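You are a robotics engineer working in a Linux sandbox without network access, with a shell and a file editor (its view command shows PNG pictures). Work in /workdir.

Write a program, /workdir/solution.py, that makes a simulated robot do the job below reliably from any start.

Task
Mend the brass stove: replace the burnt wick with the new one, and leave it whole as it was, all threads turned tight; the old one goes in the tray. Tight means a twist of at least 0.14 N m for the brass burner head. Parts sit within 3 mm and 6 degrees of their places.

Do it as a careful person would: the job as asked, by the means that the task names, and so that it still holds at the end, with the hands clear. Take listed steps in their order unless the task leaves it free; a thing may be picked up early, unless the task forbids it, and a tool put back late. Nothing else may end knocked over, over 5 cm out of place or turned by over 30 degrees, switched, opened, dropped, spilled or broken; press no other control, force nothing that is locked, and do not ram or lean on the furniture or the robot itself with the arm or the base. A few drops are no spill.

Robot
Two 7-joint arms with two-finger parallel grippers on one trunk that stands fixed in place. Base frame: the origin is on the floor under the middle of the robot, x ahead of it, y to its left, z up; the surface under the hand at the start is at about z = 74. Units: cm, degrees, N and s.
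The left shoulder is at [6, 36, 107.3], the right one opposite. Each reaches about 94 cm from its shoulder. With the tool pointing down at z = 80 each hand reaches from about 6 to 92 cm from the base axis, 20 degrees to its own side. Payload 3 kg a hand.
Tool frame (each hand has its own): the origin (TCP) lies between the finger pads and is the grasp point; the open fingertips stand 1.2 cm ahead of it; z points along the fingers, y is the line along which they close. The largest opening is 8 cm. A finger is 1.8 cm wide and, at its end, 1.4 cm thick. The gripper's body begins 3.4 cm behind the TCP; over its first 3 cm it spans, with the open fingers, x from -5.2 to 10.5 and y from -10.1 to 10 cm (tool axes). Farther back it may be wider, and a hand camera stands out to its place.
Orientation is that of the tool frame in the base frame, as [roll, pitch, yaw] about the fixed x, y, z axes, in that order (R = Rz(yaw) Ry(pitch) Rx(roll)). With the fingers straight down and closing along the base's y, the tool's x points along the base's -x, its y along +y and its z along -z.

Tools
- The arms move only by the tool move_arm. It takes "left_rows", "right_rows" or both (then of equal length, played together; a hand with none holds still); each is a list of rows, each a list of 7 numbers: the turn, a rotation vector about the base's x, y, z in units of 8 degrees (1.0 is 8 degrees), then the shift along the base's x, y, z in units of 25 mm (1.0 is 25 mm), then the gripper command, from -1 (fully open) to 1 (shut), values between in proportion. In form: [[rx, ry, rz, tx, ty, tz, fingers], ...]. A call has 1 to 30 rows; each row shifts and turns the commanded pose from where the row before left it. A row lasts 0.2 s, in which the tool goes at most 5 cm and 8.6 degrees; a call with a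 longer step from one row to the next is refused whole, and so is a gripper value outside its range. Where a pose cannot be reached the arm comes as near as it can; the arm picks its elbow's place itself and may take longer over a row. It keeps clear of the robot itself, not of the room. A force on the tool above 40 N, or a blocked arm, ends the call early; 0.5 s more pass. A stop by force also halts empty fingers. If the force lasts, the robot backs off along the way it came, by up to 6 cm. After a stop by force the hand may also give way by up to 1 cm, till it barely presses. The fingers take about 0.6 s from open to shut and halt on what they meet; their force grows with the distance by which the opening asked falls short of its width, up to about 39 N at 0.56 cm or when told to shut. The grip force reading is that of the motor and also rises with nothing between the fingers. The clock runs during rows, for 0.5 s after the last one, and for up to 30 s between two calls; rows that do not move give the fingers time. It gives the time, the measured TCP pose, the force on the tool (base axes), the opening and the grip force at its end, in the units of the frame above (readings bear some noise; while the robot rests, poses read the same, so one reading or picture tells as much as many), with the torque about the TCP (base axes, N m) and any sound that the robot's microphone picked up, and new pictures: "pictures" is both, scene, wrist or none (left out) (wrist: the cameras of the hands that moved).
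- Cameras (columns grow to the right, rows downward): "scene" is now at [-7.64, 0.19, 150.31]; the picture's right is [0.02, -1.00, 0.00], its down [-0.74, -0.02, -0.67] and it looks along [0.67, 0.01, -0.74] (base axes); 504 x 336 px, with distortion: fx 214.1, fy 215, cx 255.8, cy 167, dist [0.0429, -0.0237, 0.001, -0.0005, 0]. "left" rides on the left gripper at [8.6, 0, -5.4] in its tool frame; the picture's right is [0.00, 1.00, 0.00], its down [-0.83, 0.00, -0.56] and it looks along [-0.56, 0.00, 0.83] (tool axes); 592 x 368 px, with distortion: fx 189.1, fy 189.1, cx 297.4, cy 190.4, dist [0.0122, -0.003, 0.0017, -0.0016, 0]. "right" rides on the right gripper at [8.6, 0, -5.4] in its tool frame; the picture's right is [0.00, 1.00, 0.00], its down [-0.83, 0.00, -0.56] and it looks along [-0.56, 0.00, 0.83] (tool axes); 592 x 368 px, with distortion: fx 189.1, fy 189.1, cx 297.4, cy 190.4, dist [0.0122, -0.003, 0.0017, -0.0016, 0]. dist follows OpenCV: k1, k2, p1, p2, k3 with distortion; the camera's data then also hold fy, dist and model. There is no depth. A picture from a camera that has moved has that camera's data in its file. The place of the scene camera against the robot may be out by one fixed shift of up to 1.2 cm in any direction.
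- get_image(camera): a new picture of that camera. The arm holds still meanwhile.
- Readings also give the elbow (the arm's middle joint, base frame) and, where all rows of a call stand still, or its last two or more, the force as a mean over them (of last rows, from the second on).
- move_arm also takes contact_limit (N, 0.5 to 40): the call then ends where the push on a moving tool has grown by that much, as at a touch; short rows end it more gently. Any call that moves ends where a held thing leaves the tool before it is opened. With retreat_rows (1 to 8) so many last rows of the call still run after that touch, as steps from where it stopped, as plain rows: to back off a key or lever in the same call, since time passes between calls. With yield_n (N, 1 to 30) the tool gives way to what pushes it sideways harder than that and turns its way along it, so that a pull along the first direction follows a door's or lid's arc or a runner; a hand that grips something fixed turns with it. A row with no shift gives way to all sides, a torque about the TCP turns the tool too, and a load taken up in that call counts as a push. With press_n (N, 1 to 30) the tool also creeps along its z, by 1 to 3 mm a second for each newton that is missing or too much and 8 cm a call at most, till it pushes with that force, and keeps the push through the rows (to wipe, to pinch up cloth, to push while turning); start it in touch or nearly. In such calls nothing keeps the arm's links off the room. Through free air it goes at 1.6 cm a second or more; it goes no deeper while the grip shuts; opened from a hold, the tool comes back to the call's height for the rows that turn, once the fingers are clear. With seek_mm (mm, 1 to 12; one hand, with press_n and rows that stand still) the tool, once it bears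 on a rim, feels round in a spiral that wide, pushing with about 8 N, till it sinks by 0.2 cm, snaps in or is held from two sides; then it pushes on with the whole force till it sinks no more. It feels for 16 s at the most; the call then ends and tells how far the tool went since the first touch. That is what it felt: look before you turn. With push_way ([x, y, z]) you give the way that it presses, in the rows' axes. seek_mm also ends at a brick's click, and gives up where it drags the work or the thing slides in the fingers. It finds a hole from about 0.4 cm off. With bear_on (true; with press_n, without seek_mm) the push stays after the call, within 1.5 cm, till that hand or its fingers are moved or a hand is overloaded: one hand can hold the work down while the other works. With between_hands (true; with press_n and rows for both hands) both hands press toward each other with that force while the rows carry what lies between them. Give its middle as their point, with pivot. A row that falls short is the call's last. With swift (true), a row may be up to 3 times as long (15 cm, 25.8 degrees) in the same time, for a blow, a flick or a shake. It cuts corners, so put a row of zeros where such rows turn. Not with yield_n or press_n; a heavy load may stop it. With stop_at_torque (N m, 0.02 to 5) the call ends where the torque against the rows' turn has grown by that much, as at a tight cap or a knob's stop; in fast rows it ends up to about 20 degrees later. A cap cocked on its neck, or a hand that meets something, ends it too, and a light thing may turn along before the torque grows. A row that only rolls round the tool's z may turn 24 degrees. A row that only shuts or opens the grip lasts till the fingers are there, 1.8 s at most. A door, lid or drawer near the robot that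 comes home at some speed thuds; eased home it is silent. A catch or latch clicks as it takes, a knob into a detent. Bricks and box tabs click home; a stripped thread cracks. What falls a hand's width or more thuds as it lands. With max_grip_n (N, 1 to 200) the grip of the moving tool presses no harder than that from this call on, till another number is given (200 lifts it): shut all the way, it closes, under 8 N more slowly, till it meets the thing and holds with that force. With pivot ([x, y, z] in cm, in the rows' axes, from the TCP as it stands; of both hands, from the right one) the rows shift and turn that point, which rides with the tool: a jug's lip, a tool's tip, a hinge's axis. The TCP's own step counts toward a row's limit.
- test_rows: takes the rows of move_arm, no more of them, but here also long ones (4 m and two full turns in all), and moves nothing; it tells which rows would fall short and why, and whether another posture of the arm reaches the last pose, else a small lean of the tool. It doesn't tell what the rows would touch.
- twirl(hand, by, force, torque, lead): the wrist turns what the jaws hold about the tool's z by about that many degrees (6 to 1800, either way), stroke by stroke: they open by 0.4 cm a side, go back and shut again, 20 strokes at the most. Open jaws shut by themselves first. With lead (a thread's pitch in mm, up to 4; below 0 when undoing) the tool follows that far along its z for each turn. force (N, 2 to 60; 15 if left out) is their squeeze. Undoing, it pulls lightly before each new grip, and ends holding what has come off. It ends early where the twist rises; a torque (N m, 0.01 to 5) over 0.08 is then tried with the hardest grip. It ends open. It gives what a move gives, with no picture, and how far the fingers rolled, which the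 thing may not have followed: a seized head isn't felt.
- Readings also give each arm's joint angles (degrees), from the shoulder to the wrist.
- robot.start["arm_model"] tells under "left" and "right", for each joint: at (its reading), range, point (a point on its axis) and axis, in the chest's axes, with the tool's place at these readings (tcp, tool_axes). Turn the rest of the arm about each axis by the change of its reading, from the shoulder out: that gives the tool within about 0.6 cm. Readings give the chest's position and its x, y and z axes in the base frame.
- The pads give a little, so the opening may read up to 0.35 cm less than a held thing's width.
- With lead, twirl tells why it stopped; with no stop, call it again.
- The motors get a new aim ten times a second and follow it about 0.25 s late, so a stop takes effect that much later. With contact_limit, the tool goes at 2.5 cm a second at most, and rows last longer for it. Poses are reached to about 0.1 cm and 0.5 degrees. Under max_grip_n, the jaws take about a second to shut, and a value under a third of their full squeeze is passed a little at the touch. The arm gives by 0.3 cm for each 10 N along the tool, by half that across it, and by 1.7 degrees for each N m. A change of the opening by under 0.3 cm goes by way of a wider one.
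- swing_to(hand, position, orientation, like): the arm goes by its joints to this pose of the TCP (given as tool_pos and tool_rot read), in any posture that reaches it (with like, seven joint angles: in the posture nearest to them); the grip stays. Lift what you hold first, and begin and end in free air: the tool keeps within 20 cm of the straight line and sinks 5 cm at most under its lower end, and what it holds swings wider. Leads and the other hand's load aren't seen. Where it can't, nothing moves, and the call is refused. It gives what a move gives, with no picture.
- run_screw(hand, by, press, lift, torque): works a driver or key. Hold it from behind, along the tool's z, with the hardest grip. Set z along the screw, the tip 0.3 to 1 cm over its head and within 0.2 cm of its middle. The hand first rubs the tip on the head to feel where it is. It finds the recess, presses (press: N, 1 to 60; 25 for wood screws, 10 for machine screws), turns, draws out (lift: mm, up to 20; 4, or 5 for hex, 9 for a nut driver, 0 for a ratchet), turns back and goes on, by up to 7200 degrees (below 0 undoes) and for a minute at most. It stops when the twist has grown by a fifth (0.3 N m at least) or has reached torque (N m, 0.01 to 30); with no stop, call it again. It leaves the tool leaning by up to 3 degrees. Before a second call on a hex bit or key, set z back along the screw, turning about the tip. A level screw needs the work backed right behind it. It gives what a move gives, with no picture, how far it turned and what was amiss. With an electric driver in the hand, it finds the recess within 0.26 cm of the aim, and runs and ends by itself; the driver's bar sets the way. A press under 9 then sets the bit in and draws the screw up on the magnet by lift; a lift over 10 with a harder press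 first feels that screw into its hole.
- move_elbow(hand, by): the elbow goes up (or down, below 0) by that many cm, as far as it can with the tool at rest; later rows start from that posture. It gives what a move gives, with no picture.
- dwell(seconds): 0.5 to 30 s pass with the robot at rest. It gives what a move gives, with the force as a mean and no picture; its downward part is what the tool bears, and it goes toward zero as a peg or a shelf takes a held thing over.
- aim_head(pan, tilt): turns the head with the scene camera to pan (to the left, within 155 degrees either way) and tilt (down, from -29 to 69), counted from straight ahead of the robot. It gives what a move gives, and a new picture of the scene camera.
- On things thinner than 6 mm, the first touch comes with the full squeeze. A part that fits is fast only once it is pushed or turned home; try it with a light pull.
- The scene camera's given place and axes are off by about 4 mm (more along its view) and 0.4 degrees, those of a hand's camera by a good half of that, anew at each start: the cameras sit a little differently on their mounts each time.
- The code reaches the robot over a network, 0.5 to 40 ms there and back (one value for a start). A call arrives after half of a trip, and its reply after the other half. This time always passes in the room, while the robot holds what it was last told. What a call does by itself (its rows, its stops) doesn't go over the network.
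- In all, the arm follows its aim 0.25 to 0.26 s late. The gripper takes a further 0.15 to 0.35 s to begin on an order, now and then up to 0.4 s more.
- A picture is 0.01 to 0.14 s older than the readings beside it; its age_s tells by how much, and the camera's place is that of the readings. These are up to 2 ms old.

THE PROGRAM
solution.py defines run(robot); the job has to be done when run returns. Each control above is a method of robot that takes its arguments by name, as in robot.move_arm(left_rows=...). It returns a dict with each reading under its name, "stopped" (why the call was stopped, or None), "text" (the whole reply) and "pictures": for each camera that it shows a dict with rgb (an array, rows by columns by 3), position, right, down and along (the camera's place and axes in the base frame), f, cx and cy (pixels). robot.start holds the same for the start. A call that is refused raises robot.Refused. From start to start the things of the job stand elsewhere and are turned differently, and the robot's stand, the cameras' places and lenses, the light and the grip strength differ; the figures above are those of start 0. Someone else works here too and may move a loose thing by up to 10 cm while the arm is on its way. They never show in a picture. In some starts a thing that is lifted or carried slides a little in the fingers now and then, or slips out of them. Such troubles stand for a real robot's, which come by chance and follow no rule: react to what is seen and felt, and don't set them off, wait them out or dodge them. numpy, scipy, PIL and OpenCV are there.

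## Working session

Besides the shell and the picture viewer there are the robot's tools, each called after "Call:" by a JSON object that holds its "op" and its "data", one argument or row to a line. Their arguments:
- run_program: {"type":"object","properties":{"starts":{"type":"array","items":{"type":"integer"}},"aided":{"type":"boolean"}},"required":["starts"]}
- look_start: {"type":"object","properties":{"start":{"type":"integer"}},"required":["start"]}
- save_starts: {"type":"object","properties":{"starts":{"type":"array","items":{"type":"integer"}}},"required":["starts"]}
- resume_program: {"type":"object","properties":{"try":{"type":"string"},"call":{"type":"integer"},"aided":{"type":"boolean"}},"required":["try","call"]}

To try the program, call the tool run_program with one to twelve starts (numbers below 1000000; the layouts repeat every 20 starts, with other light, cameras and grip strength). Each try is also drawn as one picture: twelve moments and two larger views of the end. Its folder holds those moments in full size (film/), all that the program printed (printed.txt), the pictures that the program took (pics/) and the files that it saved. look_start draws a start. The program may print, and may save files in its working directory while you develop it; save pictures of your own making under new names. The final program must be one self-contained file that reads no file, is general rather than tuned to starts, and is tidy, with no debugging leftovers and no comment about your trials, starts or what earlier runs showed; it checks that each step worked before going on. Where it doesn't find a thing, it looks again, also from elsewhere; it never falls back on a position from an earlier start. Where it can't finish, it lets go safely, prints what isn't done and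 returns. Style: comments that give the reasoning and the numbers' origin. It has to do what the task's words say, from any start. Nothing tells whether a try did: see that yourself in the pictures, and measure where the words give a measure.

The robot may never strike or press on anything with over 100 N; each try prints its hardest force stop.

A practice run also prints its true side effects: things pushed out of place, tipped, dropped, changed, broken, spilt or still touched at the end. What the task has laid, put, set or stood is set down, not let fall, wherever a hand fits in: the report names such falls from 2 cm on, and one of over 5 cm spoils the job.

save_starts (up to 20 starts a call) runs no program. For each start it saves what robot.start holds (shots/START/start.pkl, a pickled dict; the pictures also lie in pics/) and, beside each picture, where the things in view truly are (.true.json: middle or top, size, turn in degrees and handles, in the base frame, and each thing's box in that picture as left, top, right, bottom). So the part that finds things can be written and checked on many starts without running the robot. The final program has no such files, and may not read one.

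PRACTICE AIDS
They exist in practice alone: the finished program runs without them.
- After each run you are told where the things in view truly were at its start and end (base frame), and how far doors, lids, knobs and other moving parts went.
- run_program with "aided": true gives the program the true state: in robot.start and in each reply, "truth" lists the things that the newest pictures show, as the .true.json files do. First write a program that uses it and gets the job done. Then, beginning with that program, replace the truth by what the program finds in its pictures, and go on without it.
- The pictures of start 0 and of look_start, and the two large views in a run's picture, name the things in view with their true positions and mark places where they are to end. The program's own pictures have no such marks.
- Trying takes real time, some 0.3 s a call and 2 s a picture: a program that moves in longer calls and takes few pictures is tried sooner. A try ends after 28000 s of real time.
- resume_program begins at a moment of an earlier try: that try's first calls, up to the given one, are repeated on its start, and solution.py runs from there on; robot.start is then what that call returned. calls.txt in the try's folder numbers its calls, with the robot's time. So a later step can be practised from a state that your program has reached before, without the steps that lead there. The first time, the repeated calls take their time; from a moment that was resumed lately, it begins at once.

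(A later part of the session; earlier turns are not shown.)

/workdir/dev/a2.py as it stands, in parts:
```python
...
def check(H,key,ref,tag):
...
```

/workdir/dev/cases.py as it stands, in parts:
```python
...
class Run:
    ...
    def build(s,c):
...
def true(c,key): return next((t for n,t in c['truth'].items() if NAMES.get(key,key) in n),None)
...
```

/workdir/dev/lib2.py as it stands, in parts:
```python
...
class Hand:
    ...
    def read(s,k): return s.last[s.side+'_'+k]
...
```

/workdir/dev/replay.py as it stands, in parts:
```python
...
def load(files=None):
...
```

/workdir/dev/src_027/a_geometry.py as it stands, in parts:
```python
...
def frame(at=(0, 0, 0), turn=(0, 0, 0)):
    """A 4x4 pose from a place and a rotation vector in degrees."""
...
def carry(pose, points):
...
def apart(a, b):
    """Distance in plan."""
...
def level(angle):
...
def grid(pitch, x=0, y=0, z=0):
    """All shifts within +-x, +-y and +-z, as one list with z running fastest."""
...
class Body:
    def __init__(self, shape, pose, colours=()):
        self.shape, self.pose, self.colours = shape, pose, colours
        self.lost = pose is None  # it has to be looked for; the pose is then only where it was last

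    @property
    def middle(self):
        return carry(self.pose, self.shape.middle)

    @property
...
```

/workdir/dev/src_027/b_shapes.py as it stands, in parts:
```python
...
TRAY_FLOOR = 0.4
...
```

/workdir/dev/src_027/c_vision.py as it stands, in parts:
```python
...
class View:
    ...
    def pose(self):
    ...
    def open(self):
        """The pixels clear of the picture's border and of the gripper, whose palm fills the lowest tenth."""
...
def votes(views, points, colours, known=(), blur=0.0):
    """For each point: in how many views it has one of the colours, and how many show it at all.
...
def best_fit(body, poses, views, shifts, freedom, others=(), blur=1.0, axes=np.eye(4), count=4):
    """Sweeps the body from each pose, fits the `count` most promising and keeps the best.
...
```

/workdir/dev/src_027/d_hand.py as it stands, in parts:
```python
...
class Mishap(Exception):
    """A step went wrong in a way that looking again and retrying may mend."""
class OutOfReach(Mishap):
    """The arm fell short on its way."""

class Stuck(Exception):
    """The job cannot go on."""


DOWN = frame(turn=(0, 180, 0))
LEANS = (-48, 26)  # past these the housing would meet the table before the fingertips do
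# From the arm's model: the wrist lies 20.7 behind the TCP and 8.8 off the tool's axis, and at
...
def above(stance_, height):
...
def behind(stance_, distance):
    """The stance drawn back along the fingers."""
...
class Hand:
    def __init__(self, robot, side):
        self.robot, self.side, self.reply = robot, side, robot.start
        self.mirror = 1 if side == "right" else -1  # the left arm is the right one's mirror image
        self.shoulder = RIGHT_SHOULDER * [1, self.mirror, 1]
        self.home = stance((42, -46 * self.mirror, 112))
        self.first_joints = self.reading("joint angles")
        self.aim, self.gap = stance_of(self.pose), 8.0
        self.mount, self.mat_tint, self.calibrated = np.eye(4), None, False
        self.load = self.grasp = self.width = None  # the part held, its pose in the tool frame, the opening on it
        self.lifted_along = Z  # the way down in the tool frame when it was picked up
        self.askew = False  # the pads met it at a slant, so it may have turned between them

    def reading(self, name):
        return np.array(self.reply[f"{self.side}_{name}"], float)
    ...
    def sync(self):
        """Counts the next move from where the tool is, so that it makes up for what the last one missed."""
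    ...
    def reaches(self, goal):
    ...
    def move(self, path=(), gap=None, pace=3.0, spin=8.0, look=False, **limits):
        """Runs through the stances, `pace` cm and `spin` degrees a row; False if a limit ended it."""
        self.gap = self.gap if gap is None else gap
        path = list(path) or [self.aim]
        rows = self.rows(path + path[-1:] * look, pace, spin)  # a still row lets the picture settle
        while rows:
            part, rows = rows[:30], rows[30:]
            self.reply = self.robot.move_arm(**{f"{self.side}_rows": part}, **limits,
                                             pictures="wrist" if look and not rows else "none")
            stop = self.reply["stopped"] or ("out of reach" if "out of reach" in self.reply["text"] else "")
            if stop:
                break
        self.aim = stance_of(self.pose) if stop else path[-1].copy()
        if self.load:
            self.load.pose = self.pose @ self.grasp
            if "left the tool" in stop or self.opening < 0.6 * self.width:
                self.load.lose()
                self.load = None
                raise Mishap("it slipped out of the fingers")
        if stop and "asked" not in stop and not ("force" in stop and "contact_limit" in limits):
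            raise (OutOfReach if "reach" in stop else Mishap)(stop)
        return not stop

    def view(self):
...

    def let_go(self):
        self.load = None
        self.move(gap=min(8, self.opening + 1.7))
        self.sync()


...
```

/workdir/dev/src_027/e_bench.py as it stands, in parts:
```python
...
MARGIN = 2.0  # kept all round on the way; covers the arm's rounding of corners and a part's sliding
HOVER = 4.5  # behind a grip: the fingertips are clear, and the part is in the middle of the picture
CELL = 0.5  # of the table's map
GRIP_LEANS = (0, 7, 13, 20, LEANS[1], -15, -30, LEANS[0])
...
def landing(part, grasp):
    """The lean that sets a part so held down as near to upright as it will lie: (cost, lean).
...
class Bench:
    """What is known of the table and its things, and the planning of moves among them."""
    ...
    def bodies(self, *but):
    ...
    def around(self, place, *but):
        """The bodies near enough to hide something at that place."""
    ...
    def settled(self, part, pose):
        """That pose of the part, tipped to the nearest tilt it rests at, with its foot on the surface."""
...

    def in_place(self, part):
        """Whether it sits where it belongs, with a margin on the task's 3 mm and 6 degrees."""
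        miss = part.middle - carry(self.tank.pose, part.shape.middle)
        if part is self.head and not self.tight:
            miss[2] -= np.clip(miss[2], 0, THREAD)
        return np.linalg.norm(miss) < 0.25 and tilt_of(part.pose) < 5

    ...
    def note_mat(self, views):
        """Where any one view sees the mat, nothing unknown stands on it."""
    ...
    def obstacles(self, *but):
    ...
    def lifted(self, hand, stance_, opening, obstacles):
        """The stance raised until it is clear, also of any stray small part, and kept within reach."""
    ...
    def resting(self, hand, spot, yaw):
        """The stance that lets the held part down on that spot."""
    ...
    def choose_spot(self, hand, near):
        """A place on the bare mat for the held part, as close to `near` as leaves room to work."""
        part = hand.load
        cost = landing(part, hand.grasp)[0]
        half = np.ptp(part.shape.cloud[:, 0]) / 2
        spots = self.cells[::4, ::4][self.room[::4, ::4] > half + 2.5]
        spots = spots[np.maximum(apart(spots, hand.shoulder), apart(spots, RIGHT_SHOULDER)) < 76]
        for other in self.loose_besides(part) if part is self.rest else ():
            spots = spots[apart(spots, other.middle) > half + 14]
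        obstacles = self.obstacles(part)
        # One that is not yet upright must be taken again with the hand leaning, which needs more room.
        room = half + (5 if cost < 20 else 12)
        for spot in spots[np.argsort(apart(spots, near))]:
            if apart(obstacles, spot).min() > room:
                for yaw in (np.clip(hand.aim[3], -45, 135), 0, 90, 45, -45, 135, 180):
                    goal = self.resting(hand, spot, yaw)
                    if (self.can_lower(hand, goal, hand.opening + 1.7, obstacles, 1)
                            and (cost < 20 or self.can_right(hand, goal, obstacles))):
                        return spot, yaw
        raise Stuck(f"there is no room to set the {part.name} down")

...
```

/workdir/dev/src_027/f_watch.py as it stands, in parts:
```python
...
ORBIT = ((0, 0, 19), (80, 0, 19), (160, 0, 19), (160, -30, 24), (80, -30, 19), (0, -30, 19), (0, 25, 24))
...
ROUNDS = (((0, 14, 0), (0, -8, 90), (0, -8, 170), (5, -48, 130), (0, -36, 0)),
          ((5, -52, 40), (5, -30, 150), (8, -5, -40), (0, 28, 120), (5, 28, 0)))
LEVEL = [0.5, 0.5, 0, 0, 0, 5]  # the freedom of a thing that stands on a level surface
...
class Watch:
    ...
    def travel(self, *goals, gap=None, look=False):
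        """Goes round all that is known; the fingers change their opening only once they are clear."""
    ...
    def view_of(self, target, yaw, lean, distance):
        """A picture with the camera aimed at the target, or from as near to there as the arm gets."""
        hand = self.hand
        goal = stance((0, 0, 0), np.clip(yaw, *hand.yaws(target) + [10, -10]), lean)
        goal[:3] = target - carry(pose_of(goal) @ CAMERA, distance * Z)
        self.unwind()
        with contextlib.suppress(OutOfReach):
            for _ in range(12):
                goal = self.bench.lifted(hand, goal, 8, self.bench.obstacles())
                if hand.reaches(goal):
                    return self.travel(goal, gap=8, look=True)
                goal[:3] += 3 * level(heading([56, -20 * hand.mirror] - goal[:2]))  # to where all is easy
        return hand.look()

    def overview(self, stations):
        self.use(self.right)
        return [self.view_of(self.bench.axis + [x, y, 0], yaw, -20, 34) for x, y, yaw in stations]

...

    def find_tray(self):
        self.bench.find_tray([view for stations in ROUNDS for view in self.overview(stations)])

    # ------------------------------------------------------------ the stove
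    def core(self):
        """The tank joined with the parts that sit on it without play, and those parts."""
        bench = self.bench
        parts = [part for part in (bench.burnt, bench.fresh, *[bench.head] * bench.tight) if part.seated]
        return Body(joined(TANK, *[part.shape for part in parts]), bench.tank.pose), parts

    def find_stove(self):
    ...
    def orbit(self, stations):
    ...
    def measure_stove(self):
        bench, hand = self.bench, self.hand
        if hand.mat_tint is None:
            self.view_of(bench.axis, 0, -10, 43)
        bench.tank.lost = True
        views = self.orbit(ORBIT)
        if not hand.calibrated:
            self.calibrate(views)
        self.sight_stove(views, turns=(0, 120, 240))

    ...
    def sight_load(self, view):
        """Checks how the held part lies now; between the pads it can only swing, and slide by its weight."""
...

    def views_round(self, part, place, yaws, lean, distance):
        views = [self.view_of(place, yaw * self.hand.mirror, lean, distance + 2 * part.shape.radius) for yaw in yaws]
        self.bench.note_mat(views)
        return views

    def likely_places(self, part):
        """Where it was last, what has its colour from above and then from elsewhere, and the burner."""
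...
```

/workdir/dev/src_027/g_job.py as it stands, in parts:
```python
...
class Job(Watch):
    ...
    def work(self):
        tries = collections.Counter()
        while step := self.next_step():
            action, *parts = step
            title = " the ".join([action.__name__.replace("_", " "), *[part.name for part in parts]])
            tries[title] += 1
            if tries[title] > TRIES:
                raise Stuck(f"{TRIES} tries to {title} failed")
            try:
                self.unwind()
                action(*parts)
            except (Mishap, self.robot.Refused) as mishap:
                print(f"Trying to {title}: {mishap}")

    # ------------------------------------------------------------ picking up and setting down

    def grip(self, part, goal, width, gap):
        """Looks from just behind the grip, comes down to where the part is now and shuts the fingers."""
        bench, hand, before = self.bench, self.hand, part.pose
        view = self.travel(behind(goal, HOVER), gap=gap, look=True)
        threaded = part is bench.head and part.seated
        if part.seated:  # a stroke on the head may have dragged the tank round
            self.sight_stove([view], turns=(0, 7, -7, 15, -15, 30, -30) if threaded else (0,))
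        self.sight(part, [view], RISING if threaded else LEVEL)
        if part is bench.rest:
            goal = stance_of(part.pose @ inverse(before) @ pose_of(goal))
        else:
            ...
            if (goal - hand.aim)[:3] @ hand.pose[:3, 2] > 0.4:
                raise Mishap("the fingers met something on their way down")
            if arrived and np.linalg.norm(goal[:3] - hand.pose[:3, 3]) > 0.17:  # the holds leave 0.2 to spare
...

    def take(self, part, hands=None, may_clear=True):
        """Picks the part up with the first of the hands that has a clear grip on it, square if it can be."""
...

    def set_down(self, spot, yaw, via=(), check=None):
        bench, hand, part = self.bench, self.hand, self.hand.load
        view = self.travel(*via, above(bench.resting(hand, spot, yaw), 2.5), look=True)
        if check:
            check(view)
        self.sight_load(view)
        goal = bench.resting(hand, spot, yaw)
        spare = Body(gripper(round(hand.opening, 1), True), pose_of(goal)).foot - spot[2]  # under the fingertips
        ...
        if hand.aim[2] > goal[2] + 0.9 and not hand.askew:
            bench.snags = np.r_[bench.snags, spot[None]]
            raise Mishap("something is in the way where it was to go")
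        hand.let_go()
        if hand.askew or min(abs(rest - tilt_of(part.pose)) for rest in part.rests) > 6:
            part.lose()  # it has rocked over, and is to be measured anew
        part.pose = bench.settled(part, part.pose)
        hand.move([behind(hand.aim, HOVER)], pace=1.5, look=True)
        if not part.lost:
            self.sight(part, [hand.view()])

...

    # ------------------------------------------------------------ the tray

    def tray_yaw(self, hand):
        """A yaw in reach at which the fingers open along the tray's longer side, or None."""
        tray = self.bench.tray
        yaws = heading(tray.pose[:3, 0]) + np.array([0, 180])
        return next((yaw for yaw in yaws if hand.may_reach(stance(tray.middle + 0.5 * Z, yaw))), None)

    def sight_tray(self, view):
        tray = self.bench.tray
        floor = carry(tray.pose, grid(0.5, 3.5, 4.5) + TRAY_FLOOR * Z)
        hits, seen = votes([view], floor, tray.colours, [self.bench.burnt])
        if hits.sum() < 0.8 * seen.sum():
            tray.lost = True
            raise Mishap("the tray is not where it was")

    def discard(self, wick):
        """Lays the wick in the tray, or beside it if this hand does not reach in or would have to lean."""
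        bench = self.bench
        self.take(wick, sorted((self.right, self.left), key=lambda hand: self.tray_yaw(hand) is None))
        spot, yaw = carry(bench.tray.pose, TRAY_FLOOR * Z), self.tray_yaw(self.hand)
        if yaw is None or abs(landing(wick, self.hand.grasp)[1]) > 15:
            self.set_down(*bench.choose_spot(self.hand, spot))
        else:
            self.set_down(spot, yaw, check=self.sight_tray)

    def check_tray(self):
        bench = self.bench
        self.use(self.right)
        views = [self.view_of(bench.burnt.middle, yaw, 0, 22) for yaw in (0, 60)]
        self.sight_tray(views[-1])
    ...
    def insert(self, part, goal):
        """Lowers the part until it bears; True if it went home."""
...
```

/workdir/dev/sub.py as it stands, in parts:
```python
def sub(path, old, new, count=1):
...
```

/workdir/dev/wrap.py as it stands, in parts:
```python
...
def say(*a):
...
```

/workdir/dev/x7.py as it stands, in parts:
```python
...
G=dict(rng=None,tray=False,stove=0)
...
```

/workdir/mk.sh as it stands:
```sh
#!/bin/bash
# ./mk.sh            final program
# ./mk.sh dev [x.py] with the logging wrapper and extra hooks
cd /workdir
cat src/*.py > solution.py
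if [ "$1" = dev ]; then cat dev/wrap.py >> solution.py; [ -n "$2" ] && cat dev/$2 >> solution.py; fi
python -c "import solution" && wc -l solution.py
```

```bash
cd /workdir; cat > /tmp/t1.py <<'EOF'
exec(open('/workdir/dev/cases.py').read())
import glob,os
rng=np.random.default_rng(0)
for d in sorted(glob.glob('/workdir/runs/02[567]*')):
    run=d.split('/')[-1]; R=Run(run)
    for c in [c for c in R.cases if c['name']=='sight_tray']:
        job,(view,)=R.build(c); b=job.bench; p0=b.tray.pose.copy(); out=[]
        t=true(c,'scrap tray') or true(c,'tray')
        for size in (0,1,2,2,3,3,4.5,4.5,7):
            b.tray.pose=frame(size*level(rng.uniform(0,360)))@p0
            s=_bf(b.tray,[b.tray.pose],[view],grid(0.15,1.2,1.2),LEVEL,b.around(b.tray.middle,b.tray))
            floor=carry(b.tray.pose,grid(0.5,4,5)+TRAY_FLOOR*Z); h,sn=votes([view],floor,b.tray.colours,[b.burnt])
            out.append('%.2f/%.2f(%.1f)'%(s,h.sum()/sn.sum(),apart(b.tray.pose[:3,3],p0[:3,3])))
        print(run[:3]+run[9:],'L' if job.hand.load else '-',' '.join(out))
EOF
OMP_NUM_THREADS=1 python /tmp/t1.py
```

```text
02527 L 1.14/0.84(0.4) 1.14/0.86(0.5) 0.46/0.94(0.8) 0.34/0.95(3.0) 0.63/0.81(1.9) 0.23/1.00(3.2) 0.47/0.58(3.1) 0.39/0.53(4.4) 0.49/0.27(5.9)
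02527 - 1.63/0.98(0.3) 1.63/0.98(0.3) 1.15/0.98(0.1) 1.62/0.98(0.3) 0.56/0.80(2.1) 0.90/0.58(3.4) 0.39/0.87(2.9) 0.35/0.44(4.1) 0.47/0.30(5.7)
02529 L 1.13/0.85(0.4) 1.13/0.85(0.4) 0.65/0.97(2.8) 0.64/0.97(2.6) 0.92/0.82(1.7) 0.59/0.74(2.0) 0.28/0.51(4.0) 0.05/0.46(4.6) 0.32/0.06(8.4)
02529 - 1.61/0.98(0.3) 1.61/0.98(0.3) 1.36/0.93(0.4) 1.36/0.93(0.4) 1.17/0.94(0.4) 0.83/0.99(0.5) 0.81/0.47(4.7) 0.45/0.57(3.3) 0.05/0.48(6.3)
02530 L 1.16/0.86(0.2) 1.13/0.87(0.2) 0.73/0.74(2.3) 1.11/0.87(0.4) 0.82/0.73(1.3) 0.79/0.86(1.9) 0.19/0.38(4.6) 0.54/0.66(3.7) -0.00/0.30(6.3)
02530 - 1.65/0.93(0.1) 1.65/0.93(0.1) 1.65/0.93(0.1) 1.65/0.93(0.1) 0.92/0.70(1.7) 0.92/0.70(1.7) 0.67/0.75(3.3) 0.54/0.43(4.8) 0.48/0.18(8.7)
02531 L 1.11/0.86(0.3) 1.21/0.86(0.3) 0.84/0.79(0.7) 0.68/0.78(1.9) 0.74/0.78(2.5) 0.37/0.98(1.7) 0.00/0.45(4.7) 0.22/0.82(2.8) 0.40/0.15(7.9)
02531 - 1.64/0.94(0.2) 1.64/0.94(0.2) 1.24/0.83(0.6) 1.64/0.94(0.2) 0.62/0.97(1.7) 0.94/0.92(0.6) 0.17/0.60(4.6) 0.36/0.51(2.5) 0.18/0.23(7.7)
02532 L 1.11/0.84(0.4) 1.04/0.89(0.6) 0.75/0.79(0.9) 0.93/0.82(0.6) 0.63/0.59(3.4) 0.70/0.92(3.4) 0.63/0.93(3.4) 0.27/0.53(3.5) 0.24/0.41(5.7)
02532 - 1.67/0.95(0.4) 1.68/0.95(0.4) 1.28/0.87(1.0) 1.67/0.95(0.4) 0.98/0.69(2.5) 0.98/0.69(2.5) 0.39/0.63(3.0) 0.10/0.70(3.5) 0.45/0.36(6.2)
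02545 L 1.20/0.93(0.1) 1.20/0.93(0.1) 0.65/0.99(0.5) 0.97/0.92(0.2) 0.61/1.00(3.0) 0.12/0.88(4.3) 0.21/0.69(4.5) 0.17/0.89(4.3) 0.15/0.23(7.4)
02545 - 1.63/0.94(0.0) 1.63/0.94(0.0) 1.26/0.94(0.4) 1.57/0.94(0.0) 0.61/0.58(3.4) 0.86/0.94(1.3) 0.44/0.50(3.6) 0.25/0.55(3.1) 0.11/0.22(8.2)
02633 L 1.07/0.84(0.4) 1.05/0.84(0.4) 1.13/0.83(0.3) 0.57/0.98(1.7) 0.67/0.70(2.4) 0.56/0.98(1.8) 0.51/0.66(3.5) 0.18/0.52(3.4) 1.33/0.10(8.6)
02633 - 1.66/0.94(0.1) 1.66/0.94(0.1) 1.34/0.95(0.2) 1.65/0.94(0.1) 0.78/0.80(1.3) 0.56/0.73(2.2) 0.10/0.47(3.3) 0.64/0.81(3.5) 0.42/0.58(5.9)
02634 - 1.71/0.91(0.0) 1.71/0.91(0.0) 1.71/0.91(0.0) 1.26/0.91(0.5) 0.90/0.70(1.5) 0.89/0.70(1.5) 0.61/0.50(3.5) 0.39/0.33(4.3) 0.30/0.49(6.6)
02635 L 1.28/0.86(0.1) 1.28/0.86(0.1) 0.98/0.86(0.2) 0.48/0.98(1.9) 0.40/0.74(2.3) 0.73/0.69(1.8) 0.22/0.46(4.1) 0.05/0.82(3.0) 0.03/0.43(6.8)
02635 - 1.66/0.94(0.1) 1.66/0.94(0.1) 1.64/0.94(0.1) 1.27/0.87(0.8) 0.83/0.73(1.4) 0.98/0.68(2.5) 0.42/0.67(3.1) 0.38/0.45(4.6) 0.04/0.39(6.6)
02636 L 1.13/0.82(0.4) 1.12/0.83(0.4) 0.90/0.73(2.1) 0.54/0.96(0.8) 0.43/0.97(2.6) 0.41/0.80(2.2) 0.14/0.79(4.2) 0.04/0.43(4.8) 0.19/0.23(6.4)
02636 - 1.68/0.97(0.2) 1.68/0.97(0.2) 1.29/0.87(0.7) 1.35/0.98(0.5) 0.78/0.90(2.7) 0.93/0.87(0.7) 0.44/0.37(5.4) 0.46/0.57(3.1) -0.02/0.39(6.6)
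02637 L 1.13/0.86(0.1) 1.13/0.86(0.1) 1.00/0.87(0.4) 0.58/0.99(1.8) 0.55/0.83(1.9) 0.81/0.68(2.9) 0.32/1.00(3.3) 0.09/0.74(4.8) 0.31/0.43(6.0)
02637 - 1.64/0.96(0.1) 1.64/0.96(0.1) 1.64/0.96(0.1) 1.43/0.93(0.3) 0.96/0.74(2.0) 1.29/0.97(0.5) 0.22/0.55(3.1) 0.41/0.50(4.9) 0.05/0.20(6.8)
02638 L 1.22/0.91(0.1) 1.22/0.91(0.1) 0.79/0.79(0.8) 0.78/0.79(0.8) 0.34/1.00(1.9) 0.31/0.99(3.5) 0.20/0.34(5.5) 0.30/0.33(5.7) 0.54/0.51(5.3)
02638 - 1.64/0.98(0.1) 1.64/0.98(0.1) 1.23/0.98(0.5) 1.23/0.98(0.5) 0.86/0.79(1.6) 1.01/0.98(0.9) 0.41/0.34(4.5) 0.41/0.34(4.5) 0.53/0.15(8.6)
02639 L 1.25/0.84(0.4) 1.25/0.84(0.4) 0.84/0.63(2.8) 1.07/0.85(0.5) 0.62/0.76(1.1) 0.49/0.65(4.4) 0.78/0.62(3.1) 0.48/0.72(4.3) 0.05/0.15(7.8)
02640 L 1.12/0.87(0.1) 1.17/0.87(0.1) 0.69/0.81(1.7) 0.74/0.86(0.9) 0.59/0.69(2.8) 0.50/0.97(3.8) 0.50/0.96(3.9) 0.50/0.96(3.9) 0.13/0.35(7.3)
02640 - 1.67/0.93(0.0) 1.66/0.93(0.0) 1.27/0.93(0.5) 1.32/0.91(0.2) 0.73/0.79(3.0) 0.50/0.69(1.7) 0.23/0.52(3.6) 0.42/0.44(3.6) 0.38/0.32(6.7)
02741 L 1.09/0.85(0.4) 1.19/0.83(0.4) 0.72/0.86(1.7) 0.27/0.86(1.2) 0.45/0.66(2.1) 0.62/0.40(5.3) 0.62/0.75(2.9) 0.76/0.34(5.5) 0.27/0.28(6.7)
02741 - 1.61/0.95(0.3) 1.61/0.95(0.3) 1.61/0.95(0.3) 1.47/0.93(0.4) 0.56/0.85(1.4) 0.41/0.84(1.4) 0.13/0.50(3.3) 0.16/0.54(3.9) -0.05/0.16(8.9)
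02742 L 1.11/0.85(0.2) 1.11/0.86(0.2) 0.93/0.74(0.9) 0.92/0.75(1.1) 0.43/0.90(1.4) 0.53/0.96(1.2) 0.37/0.68(3.2) 0.22/0.79(3.1) 0.26/0.31(7.9)
02742 - 1.63/0.95(0.0) 1.63/0.95(0.0) 1.30/0.96(0.4) 1.63/0.95(0.0) 0.80/0.79(1.2) 0.80/0.79(1.2) 0.10/0.74(3.5) 0.21/0.55(3.2) 0.58/0.10(8.6)
02743 L 1.22/0.86(0.4) 1.23/0.86(0.4) 1.23/0.86(0.4) 0.63/0.73(2.2) 0.32/0.66(4.3) 0.57/1.00(2.9) 0.42/0.82(3.8) 0.44/0.53(3.6) 0.26/0.02(8.3)
02743 - 1.64/0.95(0.3) 1.64/0.95(0.3) 1.24/0.87(0.9) 1.33/0.95(0.2) 0.82/0.80(1.4) 0.39/0.71(2.4) 0.95/0.69(2.4) 0.74/0.90(3.0) 0.07/0.33(5.8)
02744 L 0.96/0.87(0.2) 1.04/0.87(0.3) 1.04/0.87(0.3) 0.58/0.96(0.5) 0.54/0.68(1.8) 0.31/0.73(2.4) 0.21/0.54(4.2) 0.20/0.48(3.9) 0.18/0.26(7.5)
02744 - 1.58/0.93(0.1) 1.58/0.93(0.1) 1.48/0.93(0.1) 1.58/0.93(0.1) 0.78/0.65(1.9) 0.58/0.94(2.1) 0.29/0.51(2.9) 0.46/0.53(3.2) 0.41/0.40(5.4)
02746 L 1.19/0.81(0.2) 1.14/0.82(0.3) 0.47/0.91(1.7) 1.08/0.83(0.4) 0.15/0.93(2.1) 0.34/0.74(2.3) 0.59/0.58(3.4) 0.07/0.45(4.3) 0.11/0.29(5.4)
02746 - 1.63/0.94(0.1) 1.63/0.94(0.1) 1.28/0.94(0.4) 1.61/0.94(0.1) 0.67/0.54(3.2) 0.80/0.71(1.7) 0.44/0.52(3.3) 0.16/0.49(4.5) 0.51/0.16(9.0)
02747 L 1.21/0.88(0.4) 1.21/0.88(0.4) 0.53/0.91(0.4) 1.00/0.89(1.0) 0.34/0.79(1.6) 0.71/0.90(1.9) 0.71/0.48(5.2) 0.21/0.75(3.1) 0.21/0.33(5.4)
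02747 - 1.69/0.98(0.4) 1.68/0.99(0.4) 1.12/0.98(0.0) 1.30/0.85(0.9) 0.77/0.84(1.4) 0.89/0.99(1.4) 0.34/0.57(3.1) 0.41/0.67(3.1) 0.34/0.42(5.5)
02748 L 1.16/0.86(0.4) 1.16/0.86(0.4) 1.22/0.85(0.3) 0.74/0.87(1.9) 0.76/0.87(1.9) 0.70/0.72(2.4) 0.29/0.50(3.8) 0.22/0.77(4.4) 0.63/0.02(8.2)
02748 - 1.62/0.94(0.2) 1.62/0.94(0.2) 1.19/0.87(1.0) 1.62/0.94(0.2) 0.26/0.66(2.8) 0.98/0.69(2.6) 0.41/0.59(2.8) 0.11/0.50(4.3) 0.15/0.34(8.4)
02759 L 1.19/0.87(0.3) 1.19/0.87(0.3) 0.87/0.79(0.8) 0.66/0.87(2.1) 0.44/1.00(2.9) 0.44/1.00(2.9) 0.17/0.41(4.5) 0.11/0.89(3.7) 0.39/0.45(5.8)
02759 - 1.67/0.96(0.1) 1.68/0.96(0.1) 1.67/0.96(0.1) 1.29/0.96(0.4) 0.93/0.72(2.0) 0.76/0.74(1.0) 0.66/0.42(5.3) 0.27/0.52(5.3) 0.07/0.42(6.4)
```

```bash
cd /workdir; cat > /tmp/e1.py <<'EOF'
import sys; sys.path.insert(0,'/workdir/dev')
from sub import sub
# ---- bodies
sub('src/a_geometry.py','''        self.lost = pose is None  # it has to be looked for; the pose is then only where it was last

''','''        self.lost = pose is None  # it has to be looked for; the pose is then only where it was last

    def lose(self):
        self.lost = True

''')
# ---- hand
sub('src/d_hand.py','''class Stuck(Exception):''','''class Bump(Mishap):
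    """The hand met something where nothing was known to be."""


class Stuck(Exception):''')
sub('src/d_hand.py','''LEANS = (-48, 26)''','''HOVER = 4.5  # behind a grip: the fingertips are clear, and the part is in the middle of the picture
LEANS = (-48, 26)''')
sub('src/e_bench.py','''HOVER = 4.5  # behind a grip: the fingertips are clear, and the part is in the middle of the picture
''','''STRAY = 10  # how far someone else may move a thing
''')
sub('src/d_hand.py','''        self.askew = False  # the pads met it at a slant, so it may have turned between them
''','''        self.askew = False  # the pads met it at a slant, so it may have turned between them
        self.knocks = 0
''')
sub('src/d_hand.py','''        if stop and "asked" not in stop and not ("force" in stop and "contact_limit" in limits):
            raise (OutOfReach if "reach" in stop else Mishap)(stop)
        return not stop
''','''        if not stop or "asked" in stop or "force" in stop and "contact_limit" in limits:
            return not stop
        if "reach" in stop:
            raise OutOfReach(stop)
        self.knocks += 1
        raise Bump(stop) if self.knocks < 4 else Stuck("the arm keeps running into something")
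''')
sub('src/d_hand.py','''    def let_go(self):
        self.load = None
        self.move(gap=min(8, self.opening + 1.7))
        self.sync()
''','''    def let_go(self, look=False):
        """Opens the fingers and draws them clear."""
        self.load = None
        self.move(gap=min(8, self.opening + 1.7))
        self.sync()
        self.move([behind(self.aim, HOVER)], pace=1.5, look=look)
''')
# ---- bench
sub('src/e_bench.py','''    def in_place(self, part):''','''    def doubt(self, hand):
        """The hand has met something, so all that may have been moved into its way is to be looked for."""
        place = hand.pose[:3, 3]
        self.snags = np.r_[self.snags, [[*place[:2], self.mat]]]
        for body in self.bodies(hand.load, *[part for part in self.parts if part.seated]):
            if apart(body.cloud, place).min() < STRAY + (14 if body is self.rest else 4):  # housing or fingers
                body.lose()

    def in_place(self, part):''')
sub('src/e_bench.py','''        for spot in spots[np.argsort(apart(spots, near))]:
''','''        risks = sum(np.clip(body.shape.radius + STRAY + 8 - apart(spots, body.middle), 0, None)
                    for body in self.bodies(part) if body.lost)
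        for spot in spots[np.argsort(apart(spots, near) + 5 * risks)]:
''')
# ---- watch
sub('src/f_watch.py','''                goal = self.bench.lifted(hand, goal, 8, self.bench.obstacles())
                if hand.reaches(goal):
                    return self.travel(goal, gap=8, look=True)
''','''                goal = self.bench.lifted(hand, goal, 8, self.bench.obstacles(hand.load))
                if hand.reaches(goal):
                    return self.travel(goal, gap=None if hand.load else 8, look=True)
''')
sub('src/f_watch.py','''        bench.tank.lost = True
        views = self.orbit(ORBIT)''','''        bench.tank.lose()
        views = self.orbit(ORBIT)''')
sub('src/f_watch.py','''            bench.tank.lost = True
            raise Mishap("the stove''','''            bench.tank.lose()
            raise Mishap("the stove''')
sub('src/f_watch.py','''    def find_tray(self):
        self.bench.find_tray([view for stations in ROUNDS for view in self.overview(stations)])
''','''    # ------------------------------------------------------------ the tray

    def find_tray(self):
        """Looks round its last place and, if the hand is free, then over the whole table."""
        bench = self.bench
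        views = self.views_round(bench.tray, bench.tray.middle, (0, 70, 140), -10, 12)
        with contextlib.suppress(Mishap):
            bench.find_tray(views)
        if bench.tray.lost and not self.hand.load:
            bench.find_tray([view for stations in ROUNDS for view in self.overview(stations)])

    def sight_tray(self, view):
        """Measures the tray again near where it was. Its outline scores over 1, and its floor is all red."""
        bench, tray = self.bench, self.bench.tray
        score = best_fit(tray, [tray.pose], [view], grid(0.15, 1.5, 1.5), LEVEL, bench.around(tray.middle, tray))
        hits, seen = votes([view], carry(tray.pose, grid(0.5, 3.5, 4.5) + TRAY_FLOOR * Z), tray.colours, [bench.burnt])
        if score < 0.9 or hits.sum() < 0.7 * seen.sum():
            tray.lose()
            raise Mishap("the tray is not where it was")
''')
sub('src/f_watch.py','''    def views_round(self, part, place, yaws, lean, distance):
        views = [self.view_of(place, yaw * self.hand.mirror, lean, distance + 2 * part.shape.radius) for yaw in yaws]
        self.bench.note_mat(views)
        return views

''','')
sub('src/f_watch.py','''    def overview(self, stations):''','''    def views_round(self, body, place, yaws, lean, distance):
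        views = [self.view_of(place, yaw * self.hand.mirror, lean, distance + 2 * body.shape.radius) for yaw in yaws]
        self.bench.note_mat(views)
        return views

    def overview(self, stations):''')
# ---- job
sub('src/g_job.py','''        bench = self.bench
        if self.hand.load:  # left over from a step that went wrong
            return (self.hand.let_go,) if self.hand.load.seated else (self.park, self.hand.load)
''','''        bench, load = self.bench, self.hand.load
        if load:  # left over from a step that went wrong
            return (self.hand.let_go,) if load.seated else (self.discard if load is bench.burnt else self.park, load)
''')
sub('src/g_job.py','''                print(f"Trying to {title}: {mishap}")
''','''                print(f"Trying to {title}: {mishap}")
                if isinstance(mishap, Bump):
                    self.bench.doubt(self.hand)
''')
sub('src/g_job.py','''raise Mishap("the fingers met something''','''raise Bump("the fingers met something''')
sub('src/g_job.py','''    def set_down(self, spot, yaw, via=(), check=None):
        bench, hand, part = self.bench, self.hand, self.hand.load
        view = self.travel(*via, above(bench.resting(hand, spot, yaw), 2.5), look=True)
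        if check:
            check(view)
        self.sight_load(view)
''','''    def hover_over(self, spot, yaw, via=()):
        """Brings the load over the spot, high enough to clear a small part or the tray, and looks."""
        return self.travel(*via, above(self.bench.resting(self.hand, spot, yaw), 4), look=True)

    def set_down(self, spot, yaw, via=()):
        """Lowers the held part until it bears on the surface, lets go and sees that it stays."""
        bench, hand, part = self.bench, self.hand, self.hand.load
        self.sight_load(self.hover_over(spot, yaw, via))
''')
sub('src/g_job.py','''            bench.snags = np.r_[bench.snags, spot[None]]
            raise Mishap("something is in the way where it was to go")
        hand.let_go()
''','''            raise Bump("something is in the way where it was to go")
''')
sub('src/g_job.py','''            part.lose()  # it has rocked over, and is to be measured anew
        part.pose = bench.settled(part, part.pose)
        hand.move([behind(hand.aim, HOVER)], pace=1.5, look=True)
''','''            part.lose()  # it will rock over, and is to be measured anew
        part.pose = bench.settled(part, part.pose)
        hand.let_go(look=True)
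''')
s=open('src/g_job.py').read()
a=s.index('    def sight_tray(self, view):'); b=s.index('    def check_tray(self):')
s=s[:a]+'''    def discard(self, wick):
        """Lays the wick in the tray, or beside it if this hand does not reach in or would have to lean."""
        bench, tray = self.bench, self.bench.tray
        if not self.hand.load:
            self.take(wick, sorted((self.right, self.left), key=lambda hand: self.tray_yaw(hand) is None))
        if tray.lost:
            self.find_tray()
        yaw = self.tray_yaw(self.hand)
        if tray.lost or yaw is None or abs(landing(wick, self.hand.grasp)[1]) > 15:
            return self.set_down(*bench.choose_spot(self.hand, tray.middle))
        self.sight_tray(self.hover_over(carry(tray.pose, TRAY_FLOOR * Z), yaw))
        self.set_down(carry(tray.pose, TRAY_FLOOR * Z), yaw)

'''+s[b:]
open('src/g_job.py','w').write(s)
sub('src/g_job.py','''        hand.let_go()
        hand.move([above(hand.aim, HOVER)], pace=1.5, look=True)
''','''        hand.let_go(look=True)
''')
EOF
python /tmp/e1.py && sed -i 's/def let_go(s): INJ\[.at.\]=None; _let(s)/def let_go(s,**k): INJ["at"]=None; _let(s,**k)/' dev/x5.py && grep -n "def let_go" dev/x5.py && ./mk.sh dev x7.py
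```

```text
15:def let_go(s,**k): INJ["at"]=None; _let(s,**k)
1923 solution.py
```

```bash
cd /workdir; cp dev/x7.py dev/x8.py; cat >> dev/x8.py <<'EOF'
_spot=Bench.choose_spot
def choose_spot(s,hand,near):
    if hand.load is s.rest and not G.get('rest'): near=near+[0,rng().uniform(8,10),0]
    return _spot(s,hand,near)
Bench.choose_spot=choose_spot
_park=Job.park
@functools.wraps(_park)
def park(s,p):
    _park(s,p); b=s.bench
    if p is b.rest and not G.get('rest'):
        G['rest']=True; p.pose=frame((0,-10,0))@p.pose; say('BELIEF rest shifted')
    if p is b.outer and not G.get('outer') and rng().random()<0.6:
        G['outer']=True; d=rng().uniform(7,10)*level(rng().uniform(-180,0)); p.pose=frame(d)@p.pose; say('BELIEF outer shifted',d); print('(belief: outer',d,')')
Job.park=park
EOF
./mk.sh dev x8.py
```

```text
1937 solution.py
```

Call:
{"op": "run_program", "data": {
  "starts": [49,50,51,52,54,55],
  "aided": true
}}

```text
start 49: the program ran to its end; ended at 570 s after 237 calls; force stops 0; side effects: none; picture: runs/029_start49/film.png
truly, at the start (base frame, cm): new wick middle [51.2, -22.6, 74.6], turned -21.0 degrees; drilled outer cap middle [65.5, -2.0, 87.9], turned -90.0 degrees; three legged pot rest middle [65.6, -2.0, 84.6], turned -90.0 degrees; brass burner head middle [65.5, -2.0, 86.2], turned -90.0 degrees; burnt wick middle [65.5, -2.0, 82.6], turned -90.0 degrees; scrap tray top [63.5, 23.3, 74.4], turned -90.0 degrees; tray middle [63.5, 23.3, 75.3], turned -90.0 degrees; brass stove tank middle [64.7, -2.0, 80.1], turned -90.0 degrees
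truly, at the end (base frame, cm): new wick middle [51.2, -22.6, 74.6], turned -21.0 degrees; small inner cap middle [77.6, -26.1, 75.1], turned -90.0 degrees; drilled outer cap middle [65.6, -26.0, 75.4], turned -90.0 degrees; three legged pot rest middle [65.6, -46.0, 81.0], turned -90.0 degrees; brass burner head middle [57.4, -32.0, 75.8], turned 161.0 degrees; burnt wick middle [64.3, 32.7, 74.6], turned -159.0 degrees; scrap tray top [63.5, 23.3, 74.4], turned -90.0 degrees
(belief: outer [-8.73 -2.03  0.  ] )
Trying to take off the inner cap: something is in the way where it was to go
(belief: stove [1.61 4.59 0.  ] burner head off )
Trying to take off the burner head: the stove is not where it was
(belief: tray [-1.34  3.66  0.  ] )
Trying to discard the burnt wick: the tray is not where it was
Stopped, as there is no room to set the burnt wick down. Not done: the pot rest is not on the stove; the outer cap is not on the stove; the inner cap is not on the stove; the burner head is not on the stove; the new wick is not on the stove; the head is not tight.
Withdrawing: there is no room to set the burnt wick down
time 570.3 calls 237

start 50: the program ran to its end; ended at 859 s after 381 calls; force stops 0; side effects: none; picture: runs/029_start50/film.png
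truly, at the start (base frame, cm): new wick middle [64.0, -21.7, 75.8], turned 99.0 degrees; drilled outer cap middle [65.5, -7.0, 87.9], turned -90.0 degrees; three legged pot rest middle [65.6, -7.0, 84.6], turned -90.0 degrees; brass burner head middle [65.5, -7.0, 86.2], turned -90.0 degrees; burnt wick middle [65.5, -7.0, 82.6], turned -90.0 degrees; scrap tray top [60.4, 18.6, 74.4], turned -73.0 degrees; tray middle [60.4, 18.6, 75.3], turned -73.0 degrees; grey lead middle [83.4, 30.0, 74.2]; red lead middle [83.4, 16.0, 74.3]; brass stove tank middle [64.7, -7.0, 80.1], turned -90.0 degrees; brass stove project board middle [64.5, -9.0, 75.0], turned -90.0 degrees; yellow lead middle [83.3, 44.0, 74.3]
truly, at the end (base frame, cm): new wick middle [66.3, -6.9, 82.6], turned 57.0 degrees; drilled outer cap middle [66.3, -6.9, 87.9], turned -90.0 degrees; three legged pot rest middle [66.4, -6.9, 84.6], turned -84.0 degrees; brass burner head middle [66.3, -6.9, 86.2], turned 123.0 degrees; burnt wick middle [60.2, 18.5, 75.0], turned -71.0 degrees; scrap tray top [60.4, 18.7, 74.4], turned -73.0 degrees
(belief: stove [-1.75 -2.48  0.  ] outer cap off )
Trying to take off the outer cap: the stove is not where it was
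(belief: outer [-4.37 -6.    0.  ] )
Trying to take off the inner cap: something is in the way where it was to go
(belief: tray [ 6.61 -7.47  0.  ] )
Trying to discard the burnt wick: the tray is not where it was
(belief: stove [2.28 2.61 0.  ] burner head )
Trying to put on the burner head: the stove is not where it was
The wick is replaced, the stove is whole and tight, and the old wick is in the tray.
time 859.1 calls 381

start 51: the program ran to its end; ended at 887 s after 392 calls; force stops 0; side effects: none; picture: runs/029_start51/film.png
truly, at the start (base frame, cm): new wick middle [58.2, -25.8, 75.8], turned 82.0 degrees; drilled outer cap middle [55.5, -12.0, 87.9], turned -90.0 degrees; three legged pot rest middle [55.6, -12.0, 84.6], turned -90.0 degrees; brass burner head middle [55.5, -12.0, 86.2], turned -90.0 degrees; burnt wick middle [55.5, -12.0, 82.6], turned -90.0 degrees; scrap tray top [54.2, 15.6, 74.4], turned -82.0 degrees; tray middle [54.2, 15.6, 75.3], turned -82.0 degrees; brass stove tank middle [54.7, -12.0, 80.1], turned -90.0 degrees; grey lead middle [73.4, 25.0, 74.2]; red lead middle [73.4, 11.0, 74.3]; brass stove project board middle [54.5, -14.0, 75.0], turned -90.0 degrees; yellow lead middle [73.3, 39.0, 74.3]; red plug middle [85.2, 14.0, 74.6], turned -90.0 degrees; grey plug middle [85.1, 22.0, 74.5], turned -90.0 degrees; red plug middle [85.2, 8.0, 74.6], turned -90.0 degrees; grey plug middle [85.1, 28.0, 74.5], turned -90.0 degrees
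truly, at the end (base frame, cm): new wick middle [55.9, -12.3, 82.6], turned -21.0 degrees; drilled outer cap middle [56.0, -12.2, 87.9], turned -90.0 degrees; three legged pot rest middle [56.1, -12.2, 84.6], turned -87.0 degrees; brass burner head middle [56.0, -12.2, 86.2], turned -1.0 degrees; burnt wick middle [54.0, 15.7, 75.0], turned -81.0 degrees; scrap tray top [54.3, 15.6, 74.4], turned -82.0 degrees
(belief: stove [-3.99  0.22  0.  ] outer cap off )
Trying to take off the outer cap: the stove is not where it was
(belief: outer [-1.18 -7.64  0.  ] )
Trying to take off the inner cap: something is in the way where it was to go
(belief: stove [-2.63  0.98  0.  ] burner head off )
Trying to take off the burner head: the stove is not where it was
(belief: tray [ 2.83 -1.83  0.  ] )
Trying to discard the burnt wick: the tray is not where it was
Trying to put on the new wick: the new wick is not where it was
The wick is replaced, the stove is whole and tight, and the old wick is in the tray.
time 887.1 calls 392

start 52: the program ran to its end; ended at 868 s after 380 calls; force stops 0; side effects: none; picture: runs/029_start52/film.png
truly, at the start (base frame, cm): new wick middle [46.3, -27.5, 74.6], turned -71.0 degrees; drilled outer cap middle [60.5, -12.0, 87.9], turned -90.0 degrees; three legged pot rest middle [60.6, -12.0, 84.6], turned -90.0 degrees; brass burner head middle [60.5, -12.0, 86.2], turned -90.0 degrees; burnt wick middle [60.5, -12.0, 82.6], turned -90.0 degrees; scrap tray top [58.1, 15.2, 74.4], turned -104.0 degrees; tray middle [58.1, 15.2, 75.3], turned -104.0 degrees; brass stove tank middle [59.7, -12.0, 80.1], turned -90.0 degrees; brass stove project board middle [59.5, -14.0, 75.0], turned -90.0 degrees; red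 lead middle [78.4, 11.0, 74.3]; grey lead middle [78.4, 25.0, 74.2]
truly, at the end (base frame, cm): new wick middle [61.8, -11.0, 82.6], turned -72.0 degrees; drilled outer cap middle [61.6, -11.1, 87.9], turned -90.0 degrees; three legged pot rest middle [61.8, -11.1, 84.6], turned -84.0 degrees; brass burner head middle [61.7, -11.1, 86.2], turned -14.0 degrees; burnt wick middle [58.0, 15.2, 75.0], turned -100.0 degrees; scrap tray top [58.2, 15.2, 74.4], turned -104.0 degrees
(belief: outer [-5.68 -5.03  0.  ] )
Trying to take off the inner cap: something is in the way where it was to go
(belief: stove [-0.56  2.16  0.  ] burner head off )
Trying to take off the burner head: the stove is not where it was
(belief: tray [ 4.32 -5.89  0.  ] )
Trying to discard the burnt wick: the tray is not where it was
(belief: stove [-1.13 -2.6   0.  ] pot rest )
Trying to put on the pot rest: the stove is not where it was
The wick is replaced, the stove is whole and tight, and the old wick is in the tray.
time 867.6 calls 380

start 54: the program ran to its end; ended at 903 s after 397 calls; force stops 0; side effects: none; picture: runs/029_start54/film.png
truly, at the start (base frame, cm): new wick middle [43.1, -24.1, 75.6], turned -37.0 degrees; drilled outer cap middle [55.5, -12.0, 87.9], turned -90.0 degrees; three legged pot rest middle [55.6, -12.0, 84.6], turned -90.0 degrees; brass burner head middle [55.5, -12.0, 86.2], turned -90.0 degrees; burnt wick middle [55.5, -12.0, 82.6], turned -90.0 degrees; scrap tray top [49.9, 13.1, 74.4], turned -57.0 degrees; tray middle [49.9, 13.1, 75.3], turned -57.0 degrees; brass stove tank middle [54.7, -12.0, 80.1], turned -90.0 degrees; brass stove leaflet middle [87.4, -42.3, 87.3], turned -102.0 degrees; brass stove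 project board middle [54.5, -14.0, 75.0], turned -90.0 degrees
truly, at the end (base frame, cm): new wick middle [55.8, -11.1, 82.6], turned 155.0 degrees; drilled outer cap middle [55.8, -11.2, 87.9], turned -134.0 degrees; three legged pot rest middle [55.9, -11.2, 84.6], turned -82.0 degrees; brass burner head middle [55.9, -11.2, 86.2], turned -16.0 degrees; burnt wick middle [49.7, 13.1, 75.0], turned -51.0 degrees; scrap tray top [49.9, 13.1, 74.4], turned -57.0 degrees
(belief: outer [-4.67 -6.41  0.  ] )
Trying to take off the inner cap: something is in the way where it was to go
(belief: tray [-1.15  4.78  0.  ] )
Trying to discard the burnt wick: the tray is not where it was
(belief: stove [-3.29  1.04  0.  ] outer cap )
Trying to put on the outer cap: the stove is not where it was
(belief: stove [-1.47  1.98  0.  ] pot rest )
Trying to put on the pot rest: the stove is not where it was
The wick is replaced, the stove is whole and tight, and the old wick is in the tray.
time 902.5 calls 397

start 55: the program ran to its end; ended at 925 s after 411 calls; force stops 0; side effects: none; picture: runs/029_start55/film.png
truly, at the start (base frame, cm): new wick middle [46.9, -19.1, 75.8], turned 50.0 degrees; drilled outer cap middle [55.5, -7.0, 87.9], turned -90.0 degrees; three legged pot rest middle [55.6, -7.0, 84.6], turned -90.0 degrees; brass burner head middle [55.5, -7.0, 86.2], turned -90.0 degrees; burnt wick middle [55.5, -7.0, 82.6], turned -90.0 degrees; scrap tray top [47.4, 16.2, 74.4], turned -95.0 degrees; brass stove tank middle [54.7, -7.0, 80.1], turned -90.0 degrees; brass stove project board middle [54.5, -9.0, 75.0], turned -90.0 degrees; tray middle [47.4, 16.2, 75.3], turned -95.0 degrees; red lead middle [73.4, 16.0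, 74.3]
truly, at the end (base frame, cm): new wick middle [55.9, -6.5, 82.6], turned 36.0 degrees; drilled outer cap middle [56.0, -6.5, 87.9], turned -90.0 degrees; three legged pot rest middle [56.0, -6.5, 84.6], turned -85.0 degrees; brass burner head middle [56.0, -6.5, 86.2], turned -16.0 degrees; burnt wick middle [47.4, 16.3, 75.0], turned -90.0 degrees; scrap tray top [47.4, 16.2, 74.4], turned -95.0 degrees
(belief: outer [ 6.77 -2.76  0.  ] )
Trying to take off the inner cap: something is in the way where it was to go
(belief: tray [5.47 2.16 0.  ] )
Trying to discard the burnt wick: the tray is not where it was
(belief: stove [0.74 3.25 0.  ] burner head )
Trying to put on the burner head: the stove is not where it was
(belief: stove [4.61 0.13 0.  ] pot rest )
Trying to put on the pot rest: the stove is not where it was
The wick is replaced, the stove is whole and tight, and the old wick is in the tray.
time 925.2 calls 411
```

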